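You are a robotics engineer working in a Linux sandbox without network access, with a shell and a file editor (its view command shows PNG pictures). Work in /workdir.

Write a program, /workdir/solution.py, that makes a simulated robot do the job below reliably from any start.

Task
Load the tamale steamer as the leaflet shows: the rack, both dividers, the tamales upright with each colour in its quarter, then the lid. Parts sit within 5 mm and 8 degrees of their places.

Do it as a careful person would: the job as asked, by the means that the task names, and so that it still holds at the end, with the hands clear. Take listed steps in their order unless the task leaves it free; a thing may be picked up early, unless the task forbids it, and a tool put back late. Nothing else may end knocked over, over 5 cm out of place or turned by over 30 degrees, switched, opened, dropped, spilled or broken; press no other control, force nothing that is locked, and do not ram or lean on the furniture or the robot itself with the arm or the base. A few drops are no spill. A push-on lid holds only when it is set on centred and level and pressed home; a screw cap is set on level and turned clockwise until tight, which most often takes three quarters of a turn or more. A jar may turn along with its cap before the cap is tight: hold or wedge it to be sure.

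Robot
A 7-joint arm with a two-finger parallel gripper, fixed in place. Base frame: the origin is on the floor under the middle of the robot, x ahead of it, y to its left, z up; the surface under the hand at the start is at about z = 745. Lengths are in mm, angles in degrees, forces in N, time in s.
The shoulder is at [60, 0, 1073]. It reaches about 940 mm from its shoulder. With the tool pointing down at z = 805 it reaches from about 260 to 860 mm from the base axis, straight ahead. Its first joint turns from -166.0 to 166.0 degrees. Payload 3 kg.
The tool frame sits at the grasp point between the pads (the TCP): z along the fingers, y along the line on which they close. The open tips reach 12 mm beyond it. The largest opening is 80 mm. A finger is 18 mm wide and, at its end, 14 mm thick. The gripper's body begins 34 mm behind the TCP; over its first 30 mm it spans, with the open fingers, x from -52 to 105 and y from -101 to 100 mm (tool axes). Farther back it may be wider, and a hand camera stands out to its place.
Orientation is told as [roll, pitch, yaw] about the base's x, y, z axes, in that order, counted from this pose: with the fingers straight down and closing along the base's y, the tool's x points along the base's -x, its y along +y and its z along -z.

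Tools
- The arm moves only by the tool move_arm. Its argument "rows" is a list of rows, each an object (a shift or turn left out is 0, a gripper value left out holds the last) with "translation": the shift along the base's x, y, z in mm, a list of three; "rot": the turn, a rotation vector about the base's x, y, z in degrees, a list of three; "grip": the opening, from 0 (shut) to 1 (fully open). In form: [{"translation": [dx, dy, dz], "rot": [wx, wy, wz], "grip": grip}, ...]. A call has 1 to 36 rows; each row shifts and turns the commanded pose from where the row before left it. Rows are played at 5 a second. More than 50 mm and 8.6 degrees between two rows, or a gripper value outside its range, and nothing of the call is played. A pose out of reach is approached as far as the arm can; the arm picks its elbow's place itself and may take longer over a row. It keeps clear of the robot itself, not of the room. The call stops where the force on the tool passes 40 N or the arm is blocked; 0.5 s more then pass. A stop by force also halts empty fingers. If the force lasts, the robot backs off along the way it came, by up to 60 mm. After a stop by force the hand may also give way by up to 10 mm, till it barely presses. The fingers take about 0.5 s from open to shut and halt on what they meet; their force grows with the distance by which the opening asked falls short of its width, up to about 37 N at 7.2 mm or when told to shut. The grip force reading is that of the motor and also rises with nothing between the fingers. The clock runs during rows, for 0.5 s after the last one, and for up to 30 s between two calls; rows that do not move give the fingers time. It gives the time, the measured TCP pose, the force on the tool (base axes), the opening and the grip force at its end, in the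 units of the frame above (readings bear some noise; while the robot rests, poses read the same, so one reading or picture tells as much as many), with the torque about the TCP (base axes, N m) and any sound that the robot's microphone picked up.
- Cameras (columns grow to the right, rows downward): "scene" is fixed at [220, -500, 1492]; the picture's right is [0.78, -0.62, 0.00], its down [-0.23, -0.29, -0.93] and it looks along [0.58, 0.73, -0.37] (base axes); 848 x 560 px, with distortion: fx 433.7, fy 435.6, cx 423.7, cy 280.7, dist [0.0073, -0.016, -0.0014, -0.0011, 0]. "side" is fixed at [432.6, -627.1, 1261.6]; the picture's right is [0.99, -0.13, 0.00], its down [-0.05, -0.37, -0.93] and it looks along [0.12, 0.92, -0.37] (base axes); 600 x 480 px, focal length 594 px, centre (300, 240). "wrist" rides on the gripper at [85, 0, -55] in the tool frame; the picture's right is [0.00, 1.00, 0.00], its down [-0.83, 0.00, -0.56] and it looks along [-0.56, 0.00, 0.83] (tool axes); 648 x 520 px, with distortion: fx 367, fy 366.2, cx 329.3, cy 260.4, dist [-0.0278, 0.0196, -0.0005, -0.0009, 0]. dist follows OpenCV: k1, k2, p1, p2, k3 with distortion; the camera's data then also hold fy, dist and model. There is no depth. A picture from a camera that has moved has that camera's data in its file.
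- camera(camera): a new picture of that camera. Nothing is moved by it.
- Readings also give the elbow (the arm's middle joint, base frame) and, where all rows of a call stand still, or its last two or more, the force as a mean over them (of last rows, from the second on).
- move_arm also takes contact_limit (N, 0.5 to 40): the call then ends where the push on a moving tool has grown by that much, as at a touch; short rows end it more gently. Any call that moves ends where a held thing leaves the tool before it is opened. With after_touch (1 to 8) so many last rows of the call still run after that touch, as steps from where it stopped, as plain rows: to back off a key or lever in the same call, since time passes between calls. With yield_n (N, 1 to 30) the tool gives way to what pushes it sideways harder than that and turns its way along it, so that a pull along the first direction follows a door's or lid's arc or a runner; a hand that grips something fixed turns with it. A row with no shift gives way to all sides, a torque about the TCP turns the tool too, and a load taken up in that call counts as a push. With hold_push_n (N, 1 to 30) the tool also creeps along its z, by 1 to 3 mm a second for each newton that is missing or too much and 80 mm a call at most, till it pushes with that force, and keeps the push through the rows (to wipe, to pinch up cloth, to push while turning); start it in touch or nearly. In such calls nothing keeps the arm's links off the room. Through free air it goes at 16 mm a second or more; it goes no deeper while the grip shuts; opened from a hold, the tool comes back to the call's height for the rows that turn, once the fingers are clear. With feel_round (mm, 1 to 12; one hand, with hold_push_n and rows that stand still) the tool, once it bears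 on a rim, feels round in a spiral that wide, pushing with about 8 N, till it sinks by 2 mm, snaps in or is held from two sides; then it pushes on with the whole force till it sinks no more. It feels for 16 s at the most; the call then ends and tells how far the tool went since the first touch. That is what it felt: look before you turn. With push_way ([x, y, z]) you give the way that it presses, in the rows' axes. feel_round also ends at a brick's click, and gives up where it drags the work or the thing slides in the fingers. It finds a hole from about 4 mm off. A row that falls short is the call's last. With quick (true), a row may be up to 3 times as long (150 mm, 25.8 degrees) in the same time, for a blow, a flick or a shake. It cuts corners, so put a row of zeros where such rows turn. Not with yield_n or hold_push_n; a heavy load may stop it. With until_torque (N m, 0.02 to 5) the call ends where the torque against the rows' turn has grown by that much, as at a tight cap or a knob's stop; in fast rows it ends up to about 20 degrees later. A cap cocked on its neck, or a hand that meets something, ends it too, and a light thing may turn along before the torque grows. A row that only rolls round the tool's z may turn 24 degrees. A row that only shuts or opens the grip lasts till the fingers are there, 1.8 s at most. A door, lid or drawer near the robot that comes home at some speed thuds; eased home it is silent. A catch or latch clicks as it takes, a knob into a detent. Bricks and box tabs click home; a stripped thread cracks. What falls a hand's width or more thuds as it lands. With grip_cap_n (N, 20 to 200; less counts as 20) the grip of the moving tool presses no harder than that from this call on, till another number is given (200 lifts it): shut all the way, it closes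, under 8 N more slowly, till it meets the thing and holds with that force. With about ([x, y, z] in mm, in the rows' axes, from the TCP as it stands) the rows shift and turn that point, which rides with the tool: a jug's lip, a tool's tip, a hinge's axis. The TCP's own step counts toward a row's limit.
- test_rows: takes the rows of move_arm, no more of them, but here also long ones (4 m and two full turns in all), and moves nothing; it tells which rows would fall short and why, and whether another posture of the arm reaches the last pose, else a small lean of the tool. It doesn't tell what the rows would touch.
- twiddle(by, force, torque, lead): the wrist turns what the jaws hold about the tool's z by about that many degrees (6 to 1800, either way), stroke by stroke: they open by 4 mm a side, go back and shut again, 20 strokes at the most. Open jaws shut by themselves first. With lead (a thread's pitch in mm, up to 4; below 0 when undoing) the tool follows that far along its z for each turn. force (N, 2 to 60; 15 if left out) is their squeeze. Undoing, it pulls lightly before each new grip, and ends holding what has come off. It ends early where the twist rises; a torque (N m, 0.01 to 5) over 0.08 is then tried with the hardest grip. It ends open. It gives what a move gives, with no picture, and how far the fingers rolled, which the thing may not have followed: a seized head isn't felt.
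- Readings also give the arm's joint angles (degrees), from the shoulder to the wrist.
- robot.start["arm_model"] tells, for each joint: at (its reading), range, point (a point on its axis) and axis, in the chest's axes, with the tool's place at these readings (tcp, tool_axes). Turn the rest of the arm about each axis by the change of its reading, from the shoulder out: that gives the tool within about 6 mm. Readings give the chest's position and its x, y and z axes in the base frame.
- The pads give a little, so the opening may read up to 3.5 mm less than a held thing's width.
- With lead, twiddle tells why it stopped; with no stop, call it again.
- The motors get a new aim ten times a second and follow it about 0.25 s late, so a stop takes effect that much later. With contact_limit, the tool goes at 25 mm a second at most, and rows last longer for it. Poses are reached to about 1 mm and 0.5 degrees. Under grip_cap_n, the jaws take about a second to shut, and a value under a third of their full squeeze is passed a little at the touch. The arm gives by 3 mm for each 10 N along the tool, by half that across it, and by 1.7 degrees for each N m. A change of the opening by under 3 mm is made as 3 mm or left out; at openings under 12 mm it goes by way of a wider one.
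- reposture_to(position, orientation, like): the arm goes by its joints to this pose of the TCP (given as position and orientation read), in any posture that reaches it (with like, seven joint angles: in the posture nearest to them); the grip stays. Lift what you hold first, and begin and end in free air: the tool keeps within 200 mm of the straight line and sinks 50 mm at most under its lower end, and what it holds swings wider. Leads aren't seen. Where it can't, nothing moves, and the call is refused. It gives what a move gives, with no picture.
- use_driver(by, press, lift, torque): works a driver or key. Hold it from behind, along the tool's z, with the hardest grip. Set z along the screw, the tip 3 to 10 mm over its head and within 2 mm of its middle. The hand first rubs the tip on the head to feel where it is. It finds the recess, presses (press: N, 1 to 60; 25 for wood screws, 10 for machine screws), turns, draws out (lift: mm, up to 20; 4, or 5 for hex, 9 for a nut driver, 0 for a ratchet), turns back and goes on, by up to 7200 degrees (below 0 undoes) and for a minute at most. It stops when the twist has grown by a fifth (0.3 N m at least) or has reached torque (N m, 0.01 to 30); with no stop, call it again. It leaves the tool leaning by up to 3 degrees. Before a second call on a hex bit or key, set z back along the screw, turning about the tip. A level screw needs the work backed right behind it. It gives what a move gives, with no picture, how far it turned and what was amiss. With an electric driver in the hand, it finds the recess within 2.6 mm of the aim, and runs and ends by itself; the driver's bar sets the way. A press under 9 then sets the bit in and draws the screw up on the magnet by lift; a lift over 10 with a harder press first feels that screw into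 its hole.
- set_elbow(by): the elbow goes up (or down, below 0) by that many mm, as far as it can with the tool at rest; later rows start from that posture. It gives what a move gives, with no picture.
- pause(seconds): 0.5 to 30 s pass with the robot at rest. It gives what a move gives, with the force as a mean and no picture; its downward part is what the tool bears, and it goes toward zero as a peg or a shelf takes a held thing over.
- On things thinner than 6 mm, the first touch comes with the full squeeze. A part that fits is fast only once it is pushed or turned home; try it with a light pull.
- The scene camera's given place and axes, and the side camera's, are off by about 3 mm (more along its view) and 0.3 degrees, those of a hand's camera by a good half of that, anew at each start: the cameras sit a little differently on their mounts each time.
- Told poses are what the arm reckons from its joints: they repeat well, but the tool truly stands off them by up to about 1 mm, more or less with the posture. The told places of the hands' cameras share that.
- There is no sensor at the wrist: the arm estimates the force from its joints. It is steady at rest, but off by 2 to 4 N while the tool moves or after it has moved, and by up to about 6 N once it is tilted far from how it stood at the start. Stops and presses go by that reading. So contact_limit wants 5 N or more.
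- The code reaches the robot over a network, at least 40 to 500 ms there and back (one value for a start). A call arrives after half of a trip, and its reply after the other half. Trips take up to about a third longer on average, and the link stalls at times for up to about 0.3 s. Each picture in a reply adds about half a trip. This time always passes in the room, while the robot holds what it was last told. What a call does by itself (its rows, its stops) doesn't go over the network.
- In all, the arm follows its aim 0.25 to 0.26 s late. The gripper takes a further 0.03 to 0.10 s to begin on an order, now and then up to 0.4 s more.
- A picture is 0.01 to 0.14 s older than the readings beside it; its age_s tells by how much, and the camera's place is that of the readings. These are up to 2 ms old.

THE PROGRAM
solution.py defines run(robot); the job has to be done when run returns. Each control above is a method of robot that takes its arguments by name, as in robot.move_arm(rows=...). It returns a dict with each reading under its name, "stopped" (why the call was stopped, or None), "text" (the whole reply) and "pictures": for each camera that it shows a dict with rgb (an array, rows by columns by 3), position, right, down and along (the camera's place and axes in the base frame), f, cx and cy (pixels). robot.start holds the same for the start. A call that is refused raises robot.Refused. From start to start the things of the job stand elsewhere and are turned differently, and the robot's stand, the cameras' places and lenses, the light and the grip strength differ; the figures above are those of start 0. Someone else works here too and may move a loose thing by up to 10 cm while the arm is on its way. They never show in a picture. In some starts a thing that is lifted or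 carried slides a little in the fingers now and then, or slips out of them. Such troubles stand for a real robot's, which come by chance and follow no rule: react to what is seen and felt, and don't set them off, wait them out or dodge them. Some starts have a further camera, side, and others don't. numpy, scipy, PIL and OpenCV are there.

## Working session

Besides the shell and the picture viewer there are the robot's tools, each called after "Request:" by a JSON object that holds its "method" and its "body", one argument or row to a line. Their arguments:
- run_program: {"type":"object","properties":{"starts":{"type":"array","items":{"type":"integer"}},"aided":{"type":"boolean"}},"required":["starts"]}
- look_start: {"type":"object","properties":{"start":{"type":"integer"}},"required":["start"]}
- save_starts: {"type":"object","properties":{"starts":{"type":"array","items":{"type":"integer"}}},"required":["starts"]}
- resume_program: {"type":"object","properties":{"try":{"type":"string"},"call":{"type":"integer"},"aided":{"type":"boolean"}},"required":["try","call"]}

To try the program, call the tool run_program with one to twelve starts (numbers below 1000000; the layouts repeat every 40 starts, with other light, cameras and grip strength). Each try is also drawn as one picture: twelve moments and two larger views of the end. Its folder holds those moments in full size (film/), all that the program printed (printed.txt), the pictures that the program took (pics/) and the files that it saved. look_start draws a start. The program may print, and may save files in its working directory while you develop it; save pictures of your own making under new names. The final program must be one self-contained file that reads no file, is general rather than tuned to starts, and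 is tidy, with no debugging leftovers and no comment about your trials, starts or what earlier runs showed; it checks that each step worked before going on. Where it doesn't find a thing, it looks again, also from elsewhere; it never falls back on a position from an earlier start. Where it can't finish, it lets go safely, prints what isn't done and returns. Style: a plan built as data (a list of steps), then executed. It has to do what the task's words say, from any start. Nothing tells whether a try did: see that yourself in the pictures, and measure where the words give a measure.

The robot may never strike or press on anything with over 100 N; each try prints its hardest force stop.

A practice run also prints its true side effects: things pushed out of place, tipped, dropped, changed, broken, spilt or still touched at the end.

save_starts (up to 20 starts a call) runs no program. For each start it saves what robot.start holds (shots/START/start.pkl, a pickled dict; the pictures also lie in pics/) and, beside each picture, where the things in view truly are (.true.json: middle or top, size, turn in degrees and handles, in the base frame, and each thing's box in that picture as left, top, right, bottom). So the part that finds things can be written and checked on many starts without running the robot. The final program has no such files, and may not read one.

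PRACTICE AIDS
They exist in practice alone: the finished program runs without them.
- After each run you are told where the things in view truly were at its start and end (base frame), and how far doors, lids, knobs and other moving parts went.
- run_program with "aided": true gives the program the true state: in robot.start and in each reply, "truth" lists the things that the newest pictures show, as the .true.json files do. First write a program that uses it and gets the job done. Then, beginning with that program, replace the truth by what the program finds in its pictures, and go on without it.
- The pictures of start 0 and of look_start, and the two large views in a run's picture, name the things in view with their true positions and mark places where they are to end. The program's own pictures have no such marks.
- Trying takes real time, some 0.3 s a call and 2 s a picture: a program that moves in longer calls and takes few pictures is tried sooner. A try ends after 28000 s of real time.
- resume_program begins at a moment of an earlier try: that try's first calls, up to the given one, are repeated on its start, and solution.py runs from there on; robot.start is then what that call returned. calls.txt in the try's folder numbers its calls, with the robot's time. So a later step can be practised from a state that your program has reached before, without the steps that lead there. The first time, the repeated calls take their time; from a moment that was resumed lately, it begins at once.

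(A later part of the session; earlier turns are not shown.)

```bash
cd /workdir; cat dev/src/45_things.py dev/src/50_arm.py
```

```text
# ---------------------------------------------------------------- the loose parts

@dataclass
class Grip:
    """A tool pose in the part's frame, and what taking the part like this is good for."""
    tool: Pose
    cost: float = 0.0
    use: str = "load"  # or "stand" or "lay", to set a tamale down for a better grip
    give: Pose = Pose()  # how the part turns, in its own frame, as the fingers shut on it

    def on(self, pose):
        """The tool's pose for a part at this pose."""
        return pose @ self.give @ self.tool

    def opening(self, part):
        return part.opening + 0.55 * np.linalg.norm(turn_of(self.give.R))


def grip_at(place, spin, slant=0.0):
    """A positive slant lifts the side with the hand camera."""
    return Pose(place, about_z(spin) @ turn([0, slant, 0]) @ DOWN)


def turn_about(point, vector):
    return Pose(point - turn(vector) @ point, turn(vector))


class Part:
    """A loose part. Each kind tells its room (solids, skin), its grips, and how it is seen.

    `pose` is None while it is not known, and `seat` is its place in the pot's frame. `widths` are
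    the finger gaps that hold it, and `opening` is the gap with which to approach and leave it."""

    def __init__(self, name, seat=None):
        self.name, self.seat, self.pose, self.board = name, seat, None, None
        self.loaded = self.underway = False
        self.insertions = self.misses = 0

    def outlook(self, tool):
        """The tool pose from behind which the part shows well before it is gripped."""
        return tool

    def find_again(self, view, near):
        """The pose of a part that has been moved or dropped near a place, or None."""
        return self.refit(view, near) or self.find([view], near, (130, 130))

    def sits(self, pose):
        """Whether a pose in the pot's frame is good enough. The margin shrinks as corrections fail."""
        return apart(pose.p, self.seat.p) < min(3.3 + 0.4 * self.misses, 4.8)


class Rack(Part):
    widths, opening = (18, 24), 42
    skin = np.r_[circle(RACK_RADIUS, 0, 24), circle(RACK_RADIUS, RACK_DECK, 24), circle(15, RACK_HEIGHT, 4)]

    def solids(self):
        return [drum(self.pose, RACK_RADIUS, RACK_DECK), Solid(self.pose, (-11, -11, 0), (11, 11, RACK_HEIGHT))]

    def grips(self):
        yield [Grip(grip_at((RACK_HEIGHT + 3) * UP, spin)) for spin in range(0, 360, 90)]

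    def find(self, views, near, reach):
        return find_rack(views, near, reach)

    def find_again(self, view, near):
        return super().find_again(view, near) or next(
            filter(None, (fit_rack(view, guess) for guess in perches(rack_shape, view, near))), None)

    def refit(self, view, guess):
        pose = fit_rack(view, guess)
        return pose and pose @ Pose(R=about_z(90 * round(wrap(guess.yaw - pose.yaw) / 90)))

    def refit_held(self, view, guess, tool, narrowing):
        return self.refit(view, guess)

    def sits(self, pose):
        """The dividers centre and turn the rack, so it only has to stand on the floor."""
        return pose.tilt < 3 and abs(pose.p[2] - self.seat.p[2]) < 4


class Divider(Part):
    widths, opening = (0.6, 4), 22
    skin = box_skin((-DIVIDER_HALF, -1, 0), (DIVIDER_HALF, 1, DIVIDER_HEIGHT), 15)

    def __init__(self, name, holder, offsets):
        super().__init__(name)
        self.holder, self.offsets = Pose(holder), offsets

    def solids(self):
        return [Solid(self.pose, (-DIVIDER_HALF, -1, 0), (DIVIDER_HALF, 1, DIVIDER_HEIGHT))]

    def grips(self):
        """Near the middle, where its weight cannot swivel it, and no deeper than the pot's rim will let the hand go.

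        Its nearer end is best under the camera. One that stands far off is also leant in its holder."""
        def grip(offset, spin, slant, lean):
            tool = grip_at((offset, 0, 0), spin, slant)
            tool.p[2] = max(DIVIDER_HEIGHT - 9, POT_HEIGHT + 3 - DECK - tool(PALM)[:, 2].min())
            end_hidden = offset * tool.R[0, 0] < 0
            cost = offset ** 2 / 150 + abs(slant) / 3 + lean ** 2 / 2 + 5 * end_hidden
            return Grip(tool, cost, give=turn_about(30 * UP, [lean, 0, 0]))

        offsets = [side * offset for offset in self.offsets for side in (1, -1)]
        for leans in ((0,), (2, -2, 3.5, -3.5, 5, -5, 7, -7)):
            yield [grip(*choice) for choice in itertools.product(offsets, (0, 180), (0, 7, -7, 14, -14, 20), leans)]

    def outlook(self, tool):
        side = -np.sign(self.pose.R[2, 1]) if self.pose.tilt > 8 else 1
        return Pose(self.pose((0, -45 * side, DIVIDER_HEIGHT)) + 25 * tool.R[:, 0], tool.R)

    def find(self, views, near, reach):
        near = Pose(near.p, about_z(near.yaw))
        return (find_divider(views, near, (15, 30), range(-9, 10, 3), range(-44, 45, 4))
                or find_divider(views, near, reach, range(-90, 90, 4)))

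    def refit(self, view, guess):
        """A lean shows only from the side; a slight one is left out, keeping the top edge's place."""
        lean = 1.5 if abs(guess.inverse(view.camera.p)[1]) > 30 else 0
        pose = best_fit(divider_shape, [view], [guess], (2, 2, 0, lean, 0, 1), 0.35, frame=about_z(guess.yaw))
        if pose and pose.tilt < 2:
            upright = Pose(np.r_[pose(DIVIDER_HEIGHT * UP)[:2], pose.p[2]], about_z(pose.yaw))
            return fit(divider_shape, [view], upright, (1, 1, 0, 0, 0, 0.5), (2, 0.7))
        return pose

    def refit_held(self, view, guess, tool, narrowing):
        """The camera sees a held divider edge on, and its lower corner only if that is near the fingers."""
        side = np.sign(guess.R[:, 0] @ tool.R[:, 0])
        if side * guess.inverse(tool.p)[0] < 8:
            return guess
        return guess @ Pose((side * divider_overhang(view, guess @ Pose(R=about_z(90 - 90 * side))), 0, 0))

    def sits(self, pose):
        """The top edge has some play in the rack's slot."""
        return apart(pose(DIVIDER_HEIGHT * UP), self.seat.p) < 6 and pose.tilt < 4 and abs(wrap(pose.yaw - self.seat.yaw, 180)) < 3.5


class Tamale(Part):
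    widths = (23, 40)
    skin = np.concatenate([circle(radius, height, 16) for height, radius in TAMALE_PROFILE])
    tight_opening = 35.0  # between its neighbours in the pot

    def __init__(self, colour):
        super().__init__(colour + " tamale")
        self.colour, self.shape = colour, tamale_shape(colour)

    @property
    def opening(self):
        return self.tight_opening if self.loaded else 52

    def solids(self):
        return [Solid(self.pose, profile=TAMALE_PROFILE)]

    def grips(self, pose=None):
        pose = pose or self.pose
        if self.loaded:
            yield [Grip(grip_at((TAMALE_HEIGHT + 3.5) * UP + aside * direction(spin), spin), abs(aside) / 2)
                   for spin in range(0, 360, 5) for aside in (0, 2, -2, 4, -4)]
        elif pose.tilt < 45:
            spins = range(0, 360, 15)
            yield [Grip(grip_at((TAMALE_HEIGHT - 1) * UP, spin)) for spin in spins]
            for height, short, cost, slants in ((80, 0, 20, (0, 15, 25, 35, 45)), (91, 4, 30, (35, 45, 55))):
                yield [Grip(grip_at(height * UP, spin, side * slant) @ Pose(-short * UP), cost + slant / 10, "stand")
                       for spin in spins for slant in slants for side in (1, -1)]
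        else:
            def grip(use, cost, height, slant, side, roll=0, skew=0):
                spin, lift = heading(pose.R[2]) + roll, (2.5 + 0.35 * abs(roll)) * bool(roll)
                tool = grip_at(height * UP + lift * direction(spin), spin + 90 - 90 * side, side * slant)
                return Grip(tool, cost + abs(roll) / 2 + abs(skew) / 3, use, turn_about(tool.p, skew * pose.R[2]))

            yield [grip("stand", slant / 10, 78, slant, side) for side in (1, -1) for slant in (45, 55)]
            for cost, heights, skews in ((10, (50, 64, 78), (0,)), (40, (25, 50, 78), (0, 20, -20, 38, -38))):
                choices = itertools.product(heights, range(45, 136, 15), (1, -1), (0, 9, -9, 18, -18), skews)
                yield [grip("lay", cost + abs(height - 50) / 6 + abs(slant - 90) / 10, height, slant, *rest)
                       for height, slant, *rest in choices]

    def refit(self, view, guess):
        if self.loaded:
            cap = cap_shape(self.colour)
            pose = best_fit(cap, [view], search(cap, [view], guess, (12, 12), 2, blur=2), (1.5, 1.5, 0, 0, 0, 0), 0.35, blurs=(2, 0.7))
            return pose if pose and agreement(cap, [view], pose, self.colour) > 0.7 else None
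        if guess.tilt < 45:
            tries = [(grounded(view, self.board, Pose(guess.p), guess(TAMALE_HEIGHT * UP)), (2.5, 2.5, 0, 0, 0, 0), 0.5)]
        else:
            level = lying(middle_of(guess), heading(guess.axis))
            tries = [(grounded(view, self.board, level, middle_of(level), TAMALE_RADIUS), (3, 3, 0, 0, 0, 3), 0.65),
                     ([guess], (3, 3, 3, 3, 3, 3), 0.6)]
        for guesses, spread, least in tries:
            pose = best_fit(self.shape, [view], guesses, spread, 0.3)
            if pose and tamale_quality(view, self.colour, pose) > least:
                return Pose(pose.p, swing(UP, pose.axis))
        return None

    def refit_held(self, view, guess, tool, narrowing):
        """The top tapers, so the finger gap tells a small slide better than the picture does."""
        guess = guess @ Pose(-narrowing / 0.58 * UP)
        pose = fit(self.shape, [view], guess, (5, 0.6, 5, 0.6, 6, 0), (8, 4, 2, 0.7), tool.R)
        if tamale_quality(view, self.colour, pose) < 0.55:
            return None
        _, _, slide, _, tip, _ = (tool.inverse @ guess).change_to(tool.inverse @ pose)
        if abs(slide) < 3.5 and abs(tip) < 3:
            return fit(self.shape, [view], guess, (2, 0.6, 0, 0.6, 0, 0), (8, 4, 2, 0.7), tool.R)
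        return pose


class Lid(Part):
    widths, opening = (24, 35), 52
    skin = np.r_[circle(LID_RADIUS, 0, 24), circle(KNOB_RADIUS, LID_HEIGHT, 6)]

    def solids(self):
        return [Solid(self.pose, profile=((0, LID_RADIUS), (9, LID_RADIUS), (22, 20))), drum(self.pose, KNOB_RADIUS, LID_HEIGHT)]

    def grips(self):
        for slants in ((0,), (10, -10, 20, -20, 30)):
            yield [Grip(grip_at(43 * UP, spin, slant), abs(slant) / 5) for spin in range(0, 360, 15) for slant in slants]

    def find(self, views, near, reach):
        return find_lid(views, near, reach)

    def find_again(self, view, near):
        return super().find_again(view, near) or next(
            (pose for pose in perches(lid_shape, view, near) if lid_shows([view], pose)), None)

    def refit(self, view, guess):
        pose = best_fit(lid_shape, [view], [guess], (3, 3, 2, 1, 1, 0), 0.5)
        if pose and pose.p[2] < BOARD_TOP + 7 and pose.tilt < 3.5:
            level = grounded(view, self.board, Pose(pose.p), pose.p)
            return best_fit(lid_shape, [view], level, (1, 1, 0, 0, 0, 0), 0.5, blurs=(2, 0.7)) or pose
        return pose

    def refit_held(self, view, guess, tool, narrowing):
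        return best_fit(lid_shape, [view], [guess], (1.5, 0.7, 2, 1, 2, 0), 0.3, blurs=(8, 4, 2, 0.7), frame=tool.R)

    def sits(self, pose):
        return super().sits(pose) and pose.tilt < 1.8 and abs(pose.p[2] - self.seat.p[2]) < 4


# ---------------------------------------------------------------- moving the arm

TOUCH = 7.0  # N


class Setback(Exception):
    """Something went wrong that a fresh look and another try may cure."""


class Lost(Setback):
    """The held part has left the fingers, about at this pose."""

    def __init__(self, part, pose):
        super().__init__(f"the {part.name} slipped out of the fingers")
        self.part, self.pose = part, pose


def rows_through(poses):
    return [{"translation": (b.p - a.p).tolist(), "rot": turn_of(b.R @ a.R.T).tolist()} for a, b in zip(poses, poses[1:])]


class Arm:
    def __init__(self, robot):
        self.robot = robot
        self.links = Links(np.add(robot.start["chest position"], robot.start["arm_model"]["point"][1]))
        self.held, self.in_hand, self.held_gap = None, None, 0.0
        self.read(robot.start)
        self.camera = self.pose.inverse @ View(robot.start["pictures"]["wrist"]).told
        self.mount, self.cast = Pose(), (0, 0)

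    def read(self, reply):
        self.pose = Pose(reply["position"], Rotation.from_euler("xyz", reply["orientation"], degrees=True).as_matrix() @ DOWN)
        self.aim, self.gap = self.pose, reply["finger_gap"]
        if self.held and self.gap < 0.45 * self.held_gap:
            part, self.held = self.held, None
            raise Lost(part, self.pose @ self.in_hand)

    @property
    def load(self):
        """Points on the held part, in the tool frame."""
        return self.in_hand(self.held.skin) if self.held else np.zeros((0, 3))

    @property
    def narrowing(self):
        """How far the fingers have closed in on the held part since it was last measured."""
        return self.held_gap - self.gap if self.held_gap > self.gap + 0.25 else 0.0

    def play(self, poses, **options):
        """Moves through the poses; returns why it stopped early, or None."""
        rows = rows_through([self.aim] + poses)
        for first in range(0, len(rows), 36):
            try:
                reply = self.robot.move_arm(rows=rows[first:first + 36], **options)
            except self.robot.Refused as refusal:
                raise Setback(f"the arm refused a move ({refusal})")
            LOG.move(self, reply, poses[-1], options)  #DEV
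            self.read(reply)
            if reply["stopped"]:
                return reply["stopped"]
        if poses and np.linalg.norm(poses[-1].p - self.pose.p) < 3:
            self.aim = self.pose.nudged(self.pose.change_to(poses[-1]) / 2)
        return None

    def follow(self, poses):
        """Moves through free air."""
        stopped = self.play(poses)
        if stopped or (poses and not self.pose.resembles(poses[-1], 8, 5)):
            self.links.dead_ends.append(self.pose)
            raise Setback(f"the arm did not get where it should ({stopped or 'out of reach'})")

    def move(self, goal, stride=30.0):
        self.follow(self.links.way(self.pose, goal, stride))

    def creep(self, goal):
        """Goes slowly to the goal and stops at a touch; tells whether it touched."""
        change = self.pose.change_to(goal)
        count = int(np.linalg.norm(change) / 5) + 1
        return bool(self.play([self.pose.nudged(change * (i + 1) / count) for i in range(count)], contact_limit=TOUCH))

    def lower(self, goal, beyond=0.0, slack=2.0):
        """Lowers the tool to the goal, or till it touches from `slack` above to `beyond` under it."""
        touched = np.inf
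        for _ in range(4):
            if not self.creep(goal.shifted(-beyond * UP)) or self.pose.p[2] < goal.p[2] + slack:
                return
            again, touched = abs(self.pose.p[2] - touched) < 4, self.pose.p[2]
            self.move(self.pose.shifted(8 * UP))
            if again:
                break
        raise Setback(f"something is in the way, {touched - goal.p[2]:.0f} mm above the goal")

    def grip(self, opening):
        still = {"translation": [0, 0, 0], "rot": [0, 0, 0], "grip": float(np.clip(opening / FULL_OPENING, 0, 1))}
        reply = self.robot.move_arm(rows=[still] * 2)
        LOG.move(self, reply, self.pose, {"grip": opening})  #DEV
        self.read(reply)

    def reaches(self, poses):
        """Asks the robot whether it can go through these poses."""
        sparse = [self.pose] + poses[::-1][::max(4, len(poses) // 30 + 1)][::-1]
        try:
            return "fall short" not in self.robot.test_rows(rows=rows_through(sparse))["text"]
        except self.robot.Refused:
            return False

    def view(self, hide_load=False):
        picture = self.robot.camera(camera="wrist")["pictures"]["wrist"]
        hidden = finger_outlines(self.gap) + ([self.load] if hide_load and self.held else [])
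        return View(picture, [self.pose(corners) for corners in hidden], self.mount, self.cast)

    def viewpoint(self, target, yaw, pitch, distance):
        """The tool pose from which the hand camera looks down at a target at this pitch."""
        upright = np.degrees(np.arcsin(self.camera.axis[2]))
        axes = about_z(yaw) @ turn([0, pitch - upright, 0]) @ DOWN
        return Pose(target - axes @ (distance * self.camera.axis + self.camera.p), axes)
```

```bash
cd /workdir; sed -n 1,340p dev/src/60_job.py
```

```text
# ---------------------------------------------------------------- the job

HOVER = 75.0  # the last look is taken from this far above a grip
HEADROOM = 22.0  # between the pot's rim and whatever crosses the table
EASY = 20.0  # a grip that costs less needs no better one
TRIES = 6


class Job:
    def __init__(self, robot):
        self.robot, self.arm = robot, Arm(robot)
        self.links = self.arm.links
        self.board = self.pot = self.leaflet = None
        self.rack, self.lid = Rack("rack", Pose(POT_FLOOR * UP)), Lid("lid", Pose((POT_HEIGHT - 7.5) * UP))
        self.dividers = {"lower": Divider("lower divider", (-335, 75, 0), (0, 16, 32)),
                         "upper": Divider("upper divider", (-335, 125, 0), (20, 32))}
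        self.tamales = [Tamale(colour) for colour in COLOURS for _ in range(2)]
        self.parts = [self.rack, *self.dividers.values(), *self.tamales, self.lid]
        self.surveys = 0

    # ------------------------------------------------------------ room to move

    def leaflet_solids(self):
        if not self.leaflet:
            return []
        page = self.leaflet @ Pose(R=swing(UP, unit(np.array([0, LEAFLET_DEPTH, LEAFLET_HEIGHT]))))
        return [Solid(page, (-LEAFLET_HALF, 0, -100), (LEAFLET_HALF, 200, np.hypot(LEAFLET_DEPTH, LEAFLET_HEIGHT)))]

    def standing_solids(self):
        """All that stands on the board and the table: pegs, leaflet, pot and loose parts."""
        solids = self.leaflet_solids() + [Solid(self.board @ divider.holder, (x - 6, -10, 0), (x + 6, 10, 22))
                                          for divider in self.dividers.values() for x in (-52, 52)]
        if self.pot:
            solids += [drum(self.pot, POT_OUTSIDE, POT_HEIGHT + 2), Solid(self.pot, (-34, -126, 0), (34, 126, 117))]
        for part in self.parts:
            if part.pose and part is not self.arm.held:
                solids += part.solids()
        return solids

    def obstacles(self):
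        """All that the hand and its load must keep clear of outside the pot."""
        return self.standing_solids() + [Solid(self.board, (-900, -300, -200), (900, 700, -BOARD_THICK)),
                                         Solid(self.board, (-BOARD_HALF[0], -BOARD_HALF[1], -50), (*BOARD_HALF, 0))]

    def pot_obstacles(self):
        """All that the hand and its load must keep clear of when they work in the pot."""
        solids = self.leaflet_solids() + [drum(self.pot, POT_INSIDE - 1, POT_HEIGHT, hollow=True)]
        return solids + [solid for tamale in self.tamales if tamale.loaded for solid in tamale.solids()]

    def crowding(self, tool, gap, solids, load=np.zeros((0, 3)), least=2.5):
        """A cost that grows as the hand comes near things and is infinite where it would touch them."""
        clear = self.links.clearances(tool, gap, solids, load)
        return np.inf if clear.min() < least else (np.maximum(14 - clear, 0) ** 2).sum() / 15

    def effort(self, tool):
        """The cost of a pose that the tool must also be able to rise from."""
        return (max(self.links.strain(tool), self.links.strain(tool.shifted(30 * UP)))
                + np.linalg.norm(self.arm.pose.change_to(tool)[3:]) / 200)

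    def route(self, goal):
        """Up, across above everything, and down to the goal."""
        start, load, solids = self.arm.pose, self.arm.load, self.obstacles()
        underside = np.r_[PALM, finger_skin(self.arm.gap), load]
        samples = self.links.way(start, goal, 90, 24) + [start]
        height = BOARD_TOP + POT_HEIGHT + HEADROOM + max(-(underside @ pose.R[2]).min() for pose in samples)
        for extra in range(0, 151, 25):
            first, last = (self.links.in_reach(pose.shifted(max(0, height + extra - pose.p[2]) * UP)) for pose in (start, goal))
            if all(self.links.clearances(pose, self.arm.gap, solids, load).min() > 12 for pose in self.links.way(first, last, 45, 16)):
                break
        stride = 32 if self.arm.held else 45
        return self.links.way(start, first, 24) + self.links.way(first, last, stride) + self.links.way(last, goal, 18)

    def travel(self, goal):
        self.arm.follow(self.route(goal))

    def best(self, options):
        """The cheapest (cost, tool pose, ...) option that the robot says it can reach, or None."""
        for option in sorted((o for o in options if np.isfinite(o[0])), key=lambda o: o[0])[:6]:
            if self.arm.reaches(self.route(option[1])):
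                return option
        return None

    # ------------------------------------------------------------ looking

    def look(self):
        """A picture by the hand camera, with empty fingers opened out of the way."""
        if not self.arm.held and self.arm.gap < FULL_OPENING - 5:
            self.arm.grip(FULL_OPENING)
        return self.arm.view()

    def look_at(self, target, distance, pitch=87.0, yaw=None, choice=(0, 180, 45, -45, 135, 90, -90)):
        """A picture of a place, from the nearest viewpoint that is free and in reach."""
        yaw = heading(target - self.links.shoulder) if yaw is None else yaw
        solids, options = self.obstacles(), []
        for (rank, extra), flatter, farther in itertools.product(enumerate(choice), (0, 12, 24, 36), (0, 50)):
            tool = self.arm.viewpoint(target, yaw + extra, pitch - flatter, distance + farther)
            cost = self.links.strain(tool) + rank + flatter / 2 + farther / 5
            options.append((cost + self.crowding(tool, FULL_OPENING, solids, self.arm.load, 15), tool))
        option = self.best(options)
        if not option:
            raise Setback("there is no free viewpoint")
        self.travel(option[1])
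        return self.look()

    def in_pot(self, pose):
        return bool(apart(pose.p, self.pot.p) < POT_INSIDE)

    def note_tamales(self, view, inside=False):
        """Updates the places of the tamales that a picture shows, outside the pot or inside it."""
        for colour in COLOURS:
            tamales = [t for t in self.tamales if t.colour == colour and t is not self.arm.held
                       and (not t.pose or t.loaded == inside)]
            if not tamales:
                continue
            seen = find_caps(view, colour, self.pot) if inside else find_tamales(view, colour, self.board, self.pot)
            while tamales and seen:
                distance, tamale, pose = min(((apart(middle_of(t.pose), middle_of(p)) if t.pose else 25, t, p)
                                              for t in tamales for p in seen), key=lambda pair: pair[0])
                if distance > 140:
                    break
                tamale.pose, tamale.loaded = pose, inside
                tamales.remove(tamale)
                seen.remove(pose)

    def note_all(self, views):
        """Looks in the pictures for all that is not yet known."""
        self.pot = self.pot or find_pot(views, self.board, (380, 190))
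        self.leaflet = self.leaflet or find_leaflet(views, self.board)
        for part in (self.rack, self.lid):
            part.pose = part.pose or part.find(views, self.board, (520, 240))
        for divider in self.dividers.values():
            divider.pose = divider.pose or find_divider(views, self.board @ divider.holder, (18, 18))
        for view in views if self.pot else []:
            self.note_tamales(view)

    def locate_board(self):
        """Finds the board in the first pictures, or else in pictures from above, and takes its colour."""
        pictures = self.robot.start["pictures"]
        views = [View(pictures["scene"]), View(pictures["wrist"], [self.arm.pose(c) for c in finger_outlines(self.arm.gap)])]
        self.board = find_board(views)
        for azimuth in (0, 45, -45):
            if not self.board:
                self.arm.move(self.arm.viewpoint(550 * direction(azimuth) + TABLE_TOP * UP, azimuth, 75, 470))
                views.append(self.look())
                self.board = find_board(views)
        if not self.board:
            raise Setback("the board is not in sight")
        for part in self.parts:
            part.board = self.board
        self.arm.cast = colour_cast(self.look_at(self.board.p, 460, yaw=self.board.yaw + 90))
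        LOG.say("cast", 100 * np.array(self.arm.cast))  #DEV

    def survey(self, wanted=None):
        """Looks over the table, from more places as long as the pot or a wanted part is missing."""
        rounds = [[(-280, 10), (0, 10), (280, 10)], [(150, 130), (-150, 130), (-150, -130), (150, -130)],
                  [(420, -100), (420, 150), (0, 220), (-420, 150), (-420, -100)]]
        if self.board.inverse(self.arm.pose.p)[0] > 0:
            rounds[0].reverse()
        distance, yaw = ((460, 90), (400, 115), (430, 65))[self.surveys % 3]
        self.surveys += 1
        for places in rounds:
            self.note_all([self.look_at(self.board((u, v, 0)), distance, yaw=self.board.yaw + yaw) for u, v in places])
            LOG.world(self)  #DEV
            if self.pot and all(part.pose for part in wanted or self.parts):
                return
        if not self.pot:
            raise Setback("the pot is not in sight")

    def relocate(self, part):
        """Finds a part again that is not where it was: near that place, in the pot, or anywhere."""
        places = [part.pose] if part.pose else []
        places += [self.pot @ part.seat] if part.seat and part.insertions else []
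        part.pose, part.loaded = None, False
        for near in places:
            view = self.look_at(near.p, 370)
            if isinstance(part, Tamale):
                self.note_tamales(view, self.in_pot(near))
            else:
                part.pose = part.find_again(view, near)
            if part.pose:
                break
        else:
            self.survey([part])
        LOG.say("relocated", part.name, LOG.cmp(part.name, part.pose))  #DEV
        if not part.pose:
            raise Setback(f"the {part.name} is not in sight")
        part.loaded = self.in_pot(part.pose)

    def calibrate(self):
        """Measures how the hand camera sits, from three sides of the rack."""
        if not self.rack.pose:
            self.relocate(self.rack)
        views, racks = [], []
        for distance, pitch, extra in ((330, 87, 0), (250, 56, -50), (250, 56, 130)):
            deck = self.rack.pose(RACK_DECK * UP)
            view = self.look_at(deck, distance, pitch, heading(deck - self.links.shoulder) + extra, (0, 25, -25, 50))
            pose = self.rack.refit(view, self.rack.pose)
            if not pose:
                self.relocate(self.rack)
                raise Setback("the rack was not where it had been")
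            self.rack.pose = pose
            views.append(view)
            racks.append(pose)
        mount, misfit = calibrate(views, racks)
        LOG.say("mount", mount.p, turn_of(mount.R), misfit)  #DEV
        if misfit > 1.5:
            raise Setback("the views of the rack disagree")
        self.arm.mount = mount

    def shift_pot(self, pose):
        """Takes a new pose for the pot, and for all that is in it."""
        for part in self.parts:
            if part.loaded:
                part.pose = pose @ self.pot.inverse @ part.pose
        self.pot = pose

    def measure_pot(self):
        """Takes the pot's place and turn from straight above, unless its rim is covered; returns the picture."""
        if any(part.pose and apart(part.pose.p, self.pot.p) < 150 and part.pose.p[2] > self.pot.p[2] + DECK
               for part in (self.rack, self.lid)):
            return self.look_at(self.pot(POT_HEIGHT * UP), 260)
        for distance, reach in ((240, 12), (240, 120), (330, 200), (240, 12)):
            view = self.look_at(self.pot(POT_HEIGHT * UP), distance)
            pose = find_pot([view], self.pot, (reach, reach))
            if pose:
                moved = apart(pose.p, self.pot.p)
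                pose = squared_up(view, centred_on_rim(view, pose))
                LOG.pot(self, view, pose)  #DEV
                self.shift_pot(pose)
                if moved < 20:
                    return view
        raise Setback("the pot is not in sight")

    def check_pot(self, view):
        """Checks the pot's place by what shows of its rim beside the held part, or of its load through the lid."""
        if self.arm.held is self.lid:
            if np.mean([agreement(cap_shape(t.colour), [view], t.pose, t.colour) for t in self.tamales]) > 0.2:
                return
        pose = fit(rim_shape, [view], self.pot, (2, 2, 0, 0, 0, 0), (2, 0.7))
        LOG.pot(self, view, pose)  #DEV
        if agreement(rim_shape, [view], pose, share=0.05) < 0.3 or apart(pose.p, self.pot.p) > 4.5:
            raise Setback("the pot is not where it was")

    def inspect(self, part):
        """Looks whether a part that is in the pot sits in its place."""
        view = self.measure_pot()
        self.note_tamales(view, inside=True)
        pose = part.refit(view, part.pose)
        LOG.part("check", part, view, pose)  #DEV
        if not pose:
            raise Setback(f"the {part.name} was not in its place")
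        part.pose, sits = pose, part.sits(self.pot.inverse @ pose)
        part.misses += not sits
        return sits

    # ------------------------------------------------------------ taking and setting down

    def grip_options(self, part, grips):
        solids, least = (self.pot_obstacles(), -1) if part.loaded else (self.obstacles(), 2.5)
        options = []
        for grip in grips:
            tool = grip.on(part.pose)
            cost = grip.cost + self.effort(tool)
            if np.isfinite(cost):
                cost += self.crowding(tool, grip.opening(part), solids, least=least)
            if np.isfinite(cost):
                hover = self.backed_off(part.outlook(tool))
                cost += (self.links.strain(hover) + self.crowding(hover, FULL_OPENING, solids)) / 4
            options.append((cost, tool, grip))
        return options

    def choose_grip(self, part, blind):
        """The best grip, shunning the tool poses from which the part did not show.

        The less usual grips are weighed only if none of the usual ones is easy."""
        options = []
        for grips in part.grips():
            options += [(cost + 5 * sum(tool.resembles(other, 250, 50) for other in blind), tool, grip)
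                        for cost, tool, grip in self.grip_options(part, grips)]
            option = self.best(options)
            if option and option[0] < EASY:
                break
        if not option:
            raise Setback(f"the {part.name} cannot be reached")
        LOG.say("grip", part.name, option[2].use, turn_of(option[2].give.R), option[0], option[2].tool.p, LOG.post(self.links.posture(option[1])))  #DEV
        return option[2]

    def backed_off(self, tool):
        """The pose drawn back along the fingers, till the hand is higher than any loose part."""
        lowest = tool(np.r_[PALM, finger_skin(FULL_OPENING)])[:, 2].min()
        rise = max(HOVER, BOARD_TOP + TAMALE_HEIGHT + 10 - lowest)
        return self.links.in_reach(tool.shifted(rise * tool.axis / tool.axis[2]))

    def approach(self, part):
        """Hovers over a part till it is seen where it is expected; returns the grip to take."""
        blind = []
        for _ in range(4):
            if not part.pose:
                self.relocate(part)
            grip, expected = self.choose_grip(part, blind), part.pose
            self.travel(self.backed_off(part.outlook(grip.on(expected))))
            view = self.look()
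            pose = part.refit(view, expected)
            LOG.part("hover", part, view, pose)  #DEV
            if not pose:
                blind.append(self.arm.pose)
                self.relocate(part)
                continue
            self.note_tamales(view)
            part.pose = pose
            if apart(pose.p, expected.p) < 15 and np.isfinite(self.grip_options(part, [grip])[0][0]):
                return grip
        raise Setback(f"the {part.name} was not found in its place")

    def take(self, part):
        """Picks a part up; returns what the grip is good for."""
        arm, grip = self.arm, self.approach(part)
        tool = grip.on(part.pose)
        outward = unit(UP - tool.R[2, 1] * tool.R[:, 1])
        arm.grip(grip.opening(part))
        self.line_up(tool.shifted(35 * outward))
        arm.move(tool.shifted(35 * outward), 20)
        arm.lower(tool)
        arm.grip(0)
        if not part.widths[0] < arm.gap < part.widths[1]:
            arm.grip(grip.opening(part))
            raise Setback(f"the fingers missed the {part.name}")
        arm.held, arm.held_gap, arm.in_hand = part, arm.gap, grip.tool.inverse
        part.pose, part.loaded = tool @ arm.in_hand, False
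        arm.move(arm.pose.shifted(30 * outward), 8)
        return grip.use

    def check_hold(self, view):
        """Measures how the held part sits in the fingers."""
        arm = self.arm
        pose = arm.held.refit_held(view, arm.pose @ arm.in_hand, arm.pose, arm.narrowing)
        LOG.part("held", arm.held, view, pose, arm)  #DEV
        if not pose:
            raise Setback(f"the {arm.held.name} is not seen in the fingers")
        arm.in_hand, arm.held_gap = arm.pose.inverse @ pose, arm.gap
```

```bash
cd /workdir; sed -n 341,660p dev/src/60_job.py
```

```text
    def let_go(self, pose):
        """Leaves the held part at a pose and lifts the hand off it."""
        arm, part = self.arm, self.arm.held
        part.pose, part.loaded, arm.held = pose, self.in_pot(pose), None
        arm.grip(max(part.opening, arm.gap + 4))
        arm.move(self.links.in_reach(arm.pose.shifted(45 * UP)), 8)

    def put_back(self):
        """Returns the held part to where it was taken from, feeling sideways for the gap if that is a holder."""
        arm, pose = self.arm, self.arm.held.pose
        goal = pose @ arm.in_hand.inverse
        self.travel(self.links.in_reach(goal.shifted(45 * UP)))
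        for aside in (0, 1.5, -1.5, 3, -3, 0):
            tool = goal @ Pose((0, aside, 0))
            arm.move(self.links.in_reach(tool.shifted(45 * UP)), 10)
            arm.creep(tool.shifted(-4 * UP))
            if arm.pose.p[2] < goal.p[2] + 12:
                break
        self.let_go(pose)

    def free_spots(self):
        """Places on the board with the most room round them."""
        spots = self.board(lattice(range(-375, 376, 25), range(-100, 101, 25), [0]))
        room = np.min([solid.distance(spots + 15 * UP) for solid in self.standing_solids()], axis=0)
        cost = -np.minimum(room, 110) + 0.15 * abs(apart(spots, self.links.shoulder) - 570) + 0.03 * apart(spots, self.arm.pose.p)
        chosen = []
        for index in np.argsort(cost):
            if room[index] > 35 and len(chosen) < 8 and all(apart(spots[index], other) > 60 for other in chosen):
                chosen.append(spots[index])
        return chosen

    def set_aside(self, tamale, use):
        """Stands the held tamale on a free spot, or lays it there so that it can be stood up next."""
        arm, solids, options = self.arm, self.obstacles(), []
        now = arm.pose @ arm.in_hand
        for (rank, spot), yaw in itertools.product(enumerate(self.free_spots()), range(0, 360, 20)):
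            if use == "lay":
                pose, cost = lying(spot + TAMALE_RADIUS * UP, yaw), rank / 2
                cost += min(self.effort(pose @ g.tool) + self.crowding(pose @ g.tool, tamale.opening, solids)
                            for g in next(tamale.grips(pose)))
                pose.R = about_z(yaw - heading(now.axis)) @ swing(now.axis, unit(now.axis * (1, 1, 0))) @ now.R
            else:
                pose, cost = Pose(spot, about_z(yaw)), rank / 2
            tool = pose @ arm.in_hand.inverse
            cost += self.effort(tool)
            if np.isfinite(cost):
                cost += self.crowding(tool.shifted(4 * UP), tamale.opening, solids, arm.load)
            options.append((cost, tool, pose))
        option = self.best(options)
        if not option:
            raise Setback("there is no free spot to set the tamale on")
        _, tool, pose = option
        self.travel(tool.shifted(60 * UP))
        with contextlib.suppress(Setback):  # from its foot, a tamale shows too little to be measured
            self.check_hold(arm.view())
        tool = pose @ arm.in_hand.inverse
        arm.move(tool.shifted(20 * UP), 10)
        arm.lower(tool, beyond=8, slack=8)
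        self.let_go(Pose(pose.p, swing(UP, pose.axis)))

    def fetch(self, part):
        """Gets a part into the hand in a grip that can load it."""
        for _ in range(4):
            use = "load" if self.arm.held is part else self.take(part)
            if use == "load":
                return
            self.set_aside(part, use)
        raise Setback(f"the {part.name} could not be taken upright")

    # ------------------------------------------------------------ loading

    def choose_turn(self, seat, turns):
        """The held part's seat, given the one of these turns that suits the arm best."""
        solids, options = self.pot_obstacles(), []
        for turned in (seat @ Pose(R=about_z(angle)) for angle in turns):
            tool = self.pot @ turned @ self.arm.in_hand.inverse
            cost = self.effort(tool)
            if np.isfinite(cost):
                cost += self.crowding(tool, self.arm.held.opening, solids, least=-3)
            options.append((cost, tool, turned))
        option = self.best(options)
        if not option:
            raise Setback(f"the {self.arm.held.name} cannot be brought to its place")
        return option[2]

    def hover_over(self, seat):
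        """Carries the held part to just above the rim, checks it and the pot, and returns the picture."""
        arm = self.arm
        tool = self.pot @ seat @ arm.in_hand.inverse
        self.travel(tool.shifted((self.pot.p[2] + POT_HEIGHT + HEADROOM - tool(arm.load)[:, 2].min()) * UP))
        view = arm.view()
        self.check_hold(view)
        self.check_pot(arm.view(hide_load=True) if arm.held is self.rack else view)
        arm.held.insertions += 1
        return view

    def line_up(self, tool):
        """Moves level to straight above a tool pose."""
        self.arm.move(Pose(np.r_[tool.p[:2], self.arm.pose.p[2]], tool.R), 10)

    def insert_rack(self, rack):
        """The hand is wider than the pot, so it lets the rack down as far as it can without touching the rim."""
        seat = self.choose_turn(rack.seat.shifted(24 * UP), range(0, 360, 90))
        self.hover_over(seat)
        tool = self.pot @ seat @ self.arm.in_hand.inverse
        tool.p[2] += self.pot.p[2] + POT_HEIGHT + 2.5 - tool(PALM)[:, 2].min()
        self.line_up(tool)
        self.arm.lower(tool, slack=4)
        self.let_go(self.pot @ Pose(rack.seat.p, seat.R))

    def insert_divider(self, divider):
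        """Enters the pot in its middle and the slot where the rack stands, then centres and turns the rack.

        The end far from the grip gets more room, as a touch on the rim there would swivel the divider
        unfelt. Further tries feel for the slot a little to either side."""
        arm, seat = self.arm, self.choose_turn(divider.seat, (0, 180))
        self.rack.pose = self.rack.refit(self.hover_over(seat), self.rack.pose) or self.rack.pose
        ideal = self.pot @ seat
        askew = wrap(self.rack.pose.yaw - ideal.yaw, 90)
        slot = Pose(np.r_[self.rack.pose.p[:2], ideal.p[2]], about_z(askew - np.clip(askew, -1.5, 1.5)) @ ideal.R)
        slot = slot @ Pose((0, (-1.5, 0, 1.5)[divider.insertions % 3], 0))
        lengthwise = ideal.inverse(slot.p)[0]
        entry = slot @ Pose((0.06 * arm.in_hand.inverse.p[0] - lengthwise, 0, 0))
        crossing = any(other.loaded for other in self.dividers.values())
        centred = ideal if crossing else ideal @ Pose((lengthwise, 0, 0))
        self.line_up(entry @ arm.in_hand.inverse)
        for pose, height in ((entry, POT_HEIGHT - DECK - 5), (slot, DIVIDER_HEIGHT - 3), (slot, 30)):
            arm.lower(pose.shifted(height * UP) @ arm.in_hand.inverse)
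        arm.lower(centred @ arm.in_hand.inverse, beyond=7, slack=18)
        self.let_go(centred)

    def tamale_seat(self, tamale, spins):
        """The turn and the slight lean that give the fingers most room, and the tool's pose for it.

        The finger tips stay above the dividers, so the tamale slides down the last few mm."""
        arm, solids, options = self.arm, self.pot_obstacles(), []
        leans = [np.zeros(3)] + [size * direction(way) for size in (1.3, 2.6) for way in range(0, 360, 45)]
        walls = [solid for divider in self.dividers.values() for solid in divider.solids()]
        fingers = finger_skin(tamale.tight_opening)
        for spin, lean in itertools.product(spins, leans):
            seat = Pose(tamale.seat.p, turn(lean) @ about_z(spin))
            tool = self.pot @ seat @ arm.in_hand.inverse
            tool.p[2] += max(-2, self.pot.p[2] + DECK + DIVIDER_HEIGHT + 1.7 - tool(fingers)[:, 2].min())
            hand, load = tool(fingers), tool(arm.load)
            room = min([s.distance(hand).min() for s in solids] + [s.distance(load).min() + 1 for s in solids + walls])
            options.append((3 * (0.6 * np.linalg.norm(lean) - min(room, 4.0)), tool, seat, room))
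        options.sort(key=lambda option: option[0])
        option = self.best([(cost + self.effort(tool), tool, seat, room) for cost, tool, seat, room in options[:300]])
        if not option:
            raise Setback("the tamale cannot be brought to its place")
        LOG.say("seat", option[2].yaw, option[2].tilt, "room", option[3], LOG.post(self.links.posture(option[1])))  #DEV
        return option[2], option[1]

    def insert_tamale(self, tamale):
        seat, _ = self.tamale_seat(tamale, range(0, 360, 6))
        self.hover_over(seat)
        for _ in range(3):
            seat, tool = self.tamale_seat(tamale, seat.yaw + np.arange(-9, 10, 3))
            self.line_up(tool)
            if not self.arm.narrowing:
                break
            self.check_hold(self.arm.view())
        self.arm.lower(tool, slack=9)
        self.let_go(self.pot @ tamale.seat)

    def insert_lid(self, lid):
        seat = self.choose_turn(lid.seat, range(0, 360, 30))
        self.hover_over(seat)
        tool = self.pot @ seat @ self.arm.in_hand.inverse
        self.line_up(tool)
        self.arm.lower(tool, beyond=7, slack=12)
        self.let_go(self.pot @ seat)

    def load(self, part, insert):
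        """Brings a part to its seat unless it is there already, and checks that it sits.

        After a try that was broken off, both the part and the pot are looked for afresh."""
        if part.underway:
            if part is not self.arm.held:
                self.relocate(part)
            self.measure_pot()
        part.underway = True
        if not (part.loaded and self.inspect(part)):
            self.fetch(part)
            insert(part)
            if not self.inspect(part):
                raise Setback(f"the {part.name} does not sit in its place")
        part.underway = False

    def load_rack(self):
        self.load(self.rack, self.insert_rack)

    def load_divider(self, which, yaw):
        self.dividers[which].seat = Pose(DECK * UP, about_z(yaw))
        self.load(self.dividers[which], self.insert_divider)

    def centre_rack(self):
        """Checks that the rack stands in the pot's middle; if not, drags it there by the upper divider."""
        arm, divider = self.arm, self.dividers["upper"]
        for margin in (2.2, 2.8, 3.4, 4.5):
            view = self.measure_pot()
            rack = self.rack.refit(view, self.rack.pose)
            LOG.part("check", self.rack, view, rack)  #DEV
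            if not rack:
                raise Setback("the rack is not seen under the dividers")
            self.rack.pose, divider.pose = rack, divider.refit(view, divider.pose) or divider.pose
            shift = (self.pot.p - rack(RACK_DECK * UP)) * (1, 1, 0)
            if np.linalg.norm(shift) < margin:
                return
            tool = divider.pose @ arm.in_hand.inverse
            arm.grip(divider.opening)
            self.travel(tool.shifted(45 * UP))
            arm.lower(tool)
            arm.grip(0)
            arm.creep(arm.pose.shifted(shift + unit(shift)))
            arm.grip(divider.opening)
            arm.move(self.links.in_reach(arm.pose.shifted(45 * UP)), 8)
            divider.pose = divider.pose.shifted(shift)
        raise Setback("the rack does not stand in the pot's middle")

    def load_tamale(self, colour, place):
        kind = [tamale for tamale in self.tamales if tamale.colour == colour]
        chosen = [tamale for tamale in kind if tamale.seat and apart(tamale.seat.p, (*place, 0)) < 1]
        tamale = min(chosen or [tamale for tamale in kind if not tamale.seat],
                     key=lambda t: t.pose.tilt + apart(t.pose.p, self.links.shoulder) / 100 if t.pose else np.inf)
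        tamale.seat = Pose((*place, DECK))
        self.load(tamale, self.insert_tamale)

    def check_tamales(self):
        """Checks each tamale once more, and loads any that had to wait for room to be taken."""
        for tamale in self.tamales:
            self.load(tamale, self.insert_tamale)

    def load_lid(self):
        self.load(self.lid, self.insert_lid)

    # ------------------------------------------------------------ setbacks

    def note_fall(self, part, pose):
        """Expects a part that has left the fingers straight under where it was."""
        part.loaded = self.in_pot(pose) and bool(part.seat)
        height = self.pot.p[2] + part.seat.p[2] if part.loaded else ground(self.board, pose.p)
        part.pose = Pose(np.r_[pose.p[:2], height], about_z(pose.yaw) if pose.tilt < 45 else pose.R)
        if pose.tilt >= 45:
            part.pose = lying(np.r_[middle_of(pose)[:2], height + TAMALE_RADIUS], heading(pose.axis))

    def regain(self, trouble, tries_left):
        """Lifts the hand clear and empties it. A divider is kept for a second try, as its holder is narrow."""
        for _ in range(3):
            if isinstance(trouble, Lost):
                self.note_fall(trouble.part, trouble.pose)
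            try:
                self.arm.move(self.links.in_reach(self.arm.pose.shifted(40 * UP)), 10)
                if self.arm.held and not (isinstance(self.arm.held, Divider) and tries_left % 2):
                    self.put_back()
                return
            except Setback as further:
                LOG.say("FURTHER", further)  #DEV
                trouble = further

    def give_up(self):
        """Lowers a part that could not be put back till it touches, and lets it go."""
        arm = self.arm
        if arm.held:
            with contextlib.suppress(Setback):
                arm.creep(arm.pose.shifted((TABLE_TOP - arm.pose(arm.load)[:, 2].min()) * UP))
                self.let_go(arm.pose @ arm.in_hand)

    def attempt(self, title, action, *arguments):
        """Does a step of the plan, trying again after setbacks; tells whether it got done."""
        LOG.say("==", title)  #DEV
        for left in reversed(range(TRIES)):
            try:
                action(self, *arguments)
                return True
            except Setback as trouble:
                print(f"{title}: {trouble}")
                LOG.say("SETBACK", trouble)  #DEV
                self.regain(trouble, left)
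        return False


# ---------------------------------------------------------------- the plan
# The leaflet's steps. Places and turns are in the pot's frame: y runs to the far handle, x to the right.

PLAN = [
    ("find the board", Job.locate_board),
    ("find the parts", Job.survey),
    ("measure the hand camera", Job.calibrate),
    ("measure the pot", Job.measure_pot),
    ("put the rack in", Job.load_rack),
    ("put the lower divider in", Job.load_divider, "lower", 0),
    ("put the upper divider in", Job.load_divider, "upper", 90),
    ("centre the rack and the dividers", Job.centre_rack),
    ("stand the first green tamale in", Job.load_tamale, "green", (55, 24)),
    ("stand the second green tamale in", Job.load_tamale, "green", (24, 55)),
    ("stand the first red tamale in", Job.load_tamale, "red", (-24, 55)),
    ("stand the second red tamale in", Job.load_tamale, "red", (-55, 24)),
    ("stand the first pink tamale in", Job.load_tamale, "pink", (-55, -24)),
    ("stand the second pink tamale in", Job.load_tamale, "pink", (-24, -55)),
    ("stand the first yellow tamale in", Job.load_tamale, "yellow", (24, -55)),
    ("stand the second yellow tamale in", Job.load_tamale, "yellow", (55, -24)),
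    ("check all the tamales", Job.check_tamales),
    ("put the lid on", Job.load_lid),
]


def run(robot):
    """Works through the plan. A tamale that cannot be loaded in its turn waits for the check of all of them."""
    job = Job(robot)
    LOG.job = job  #DEV
    for index, step in enumerate(PLAN):
        if not job.attempt(*step) and step[1] is not Job.load_tamale:
            job.give_up()
            print("Not done: " + "; ".join(title for title, *_ in PLAN[index:]))
            return
    print("The steamer is loaded.")
```

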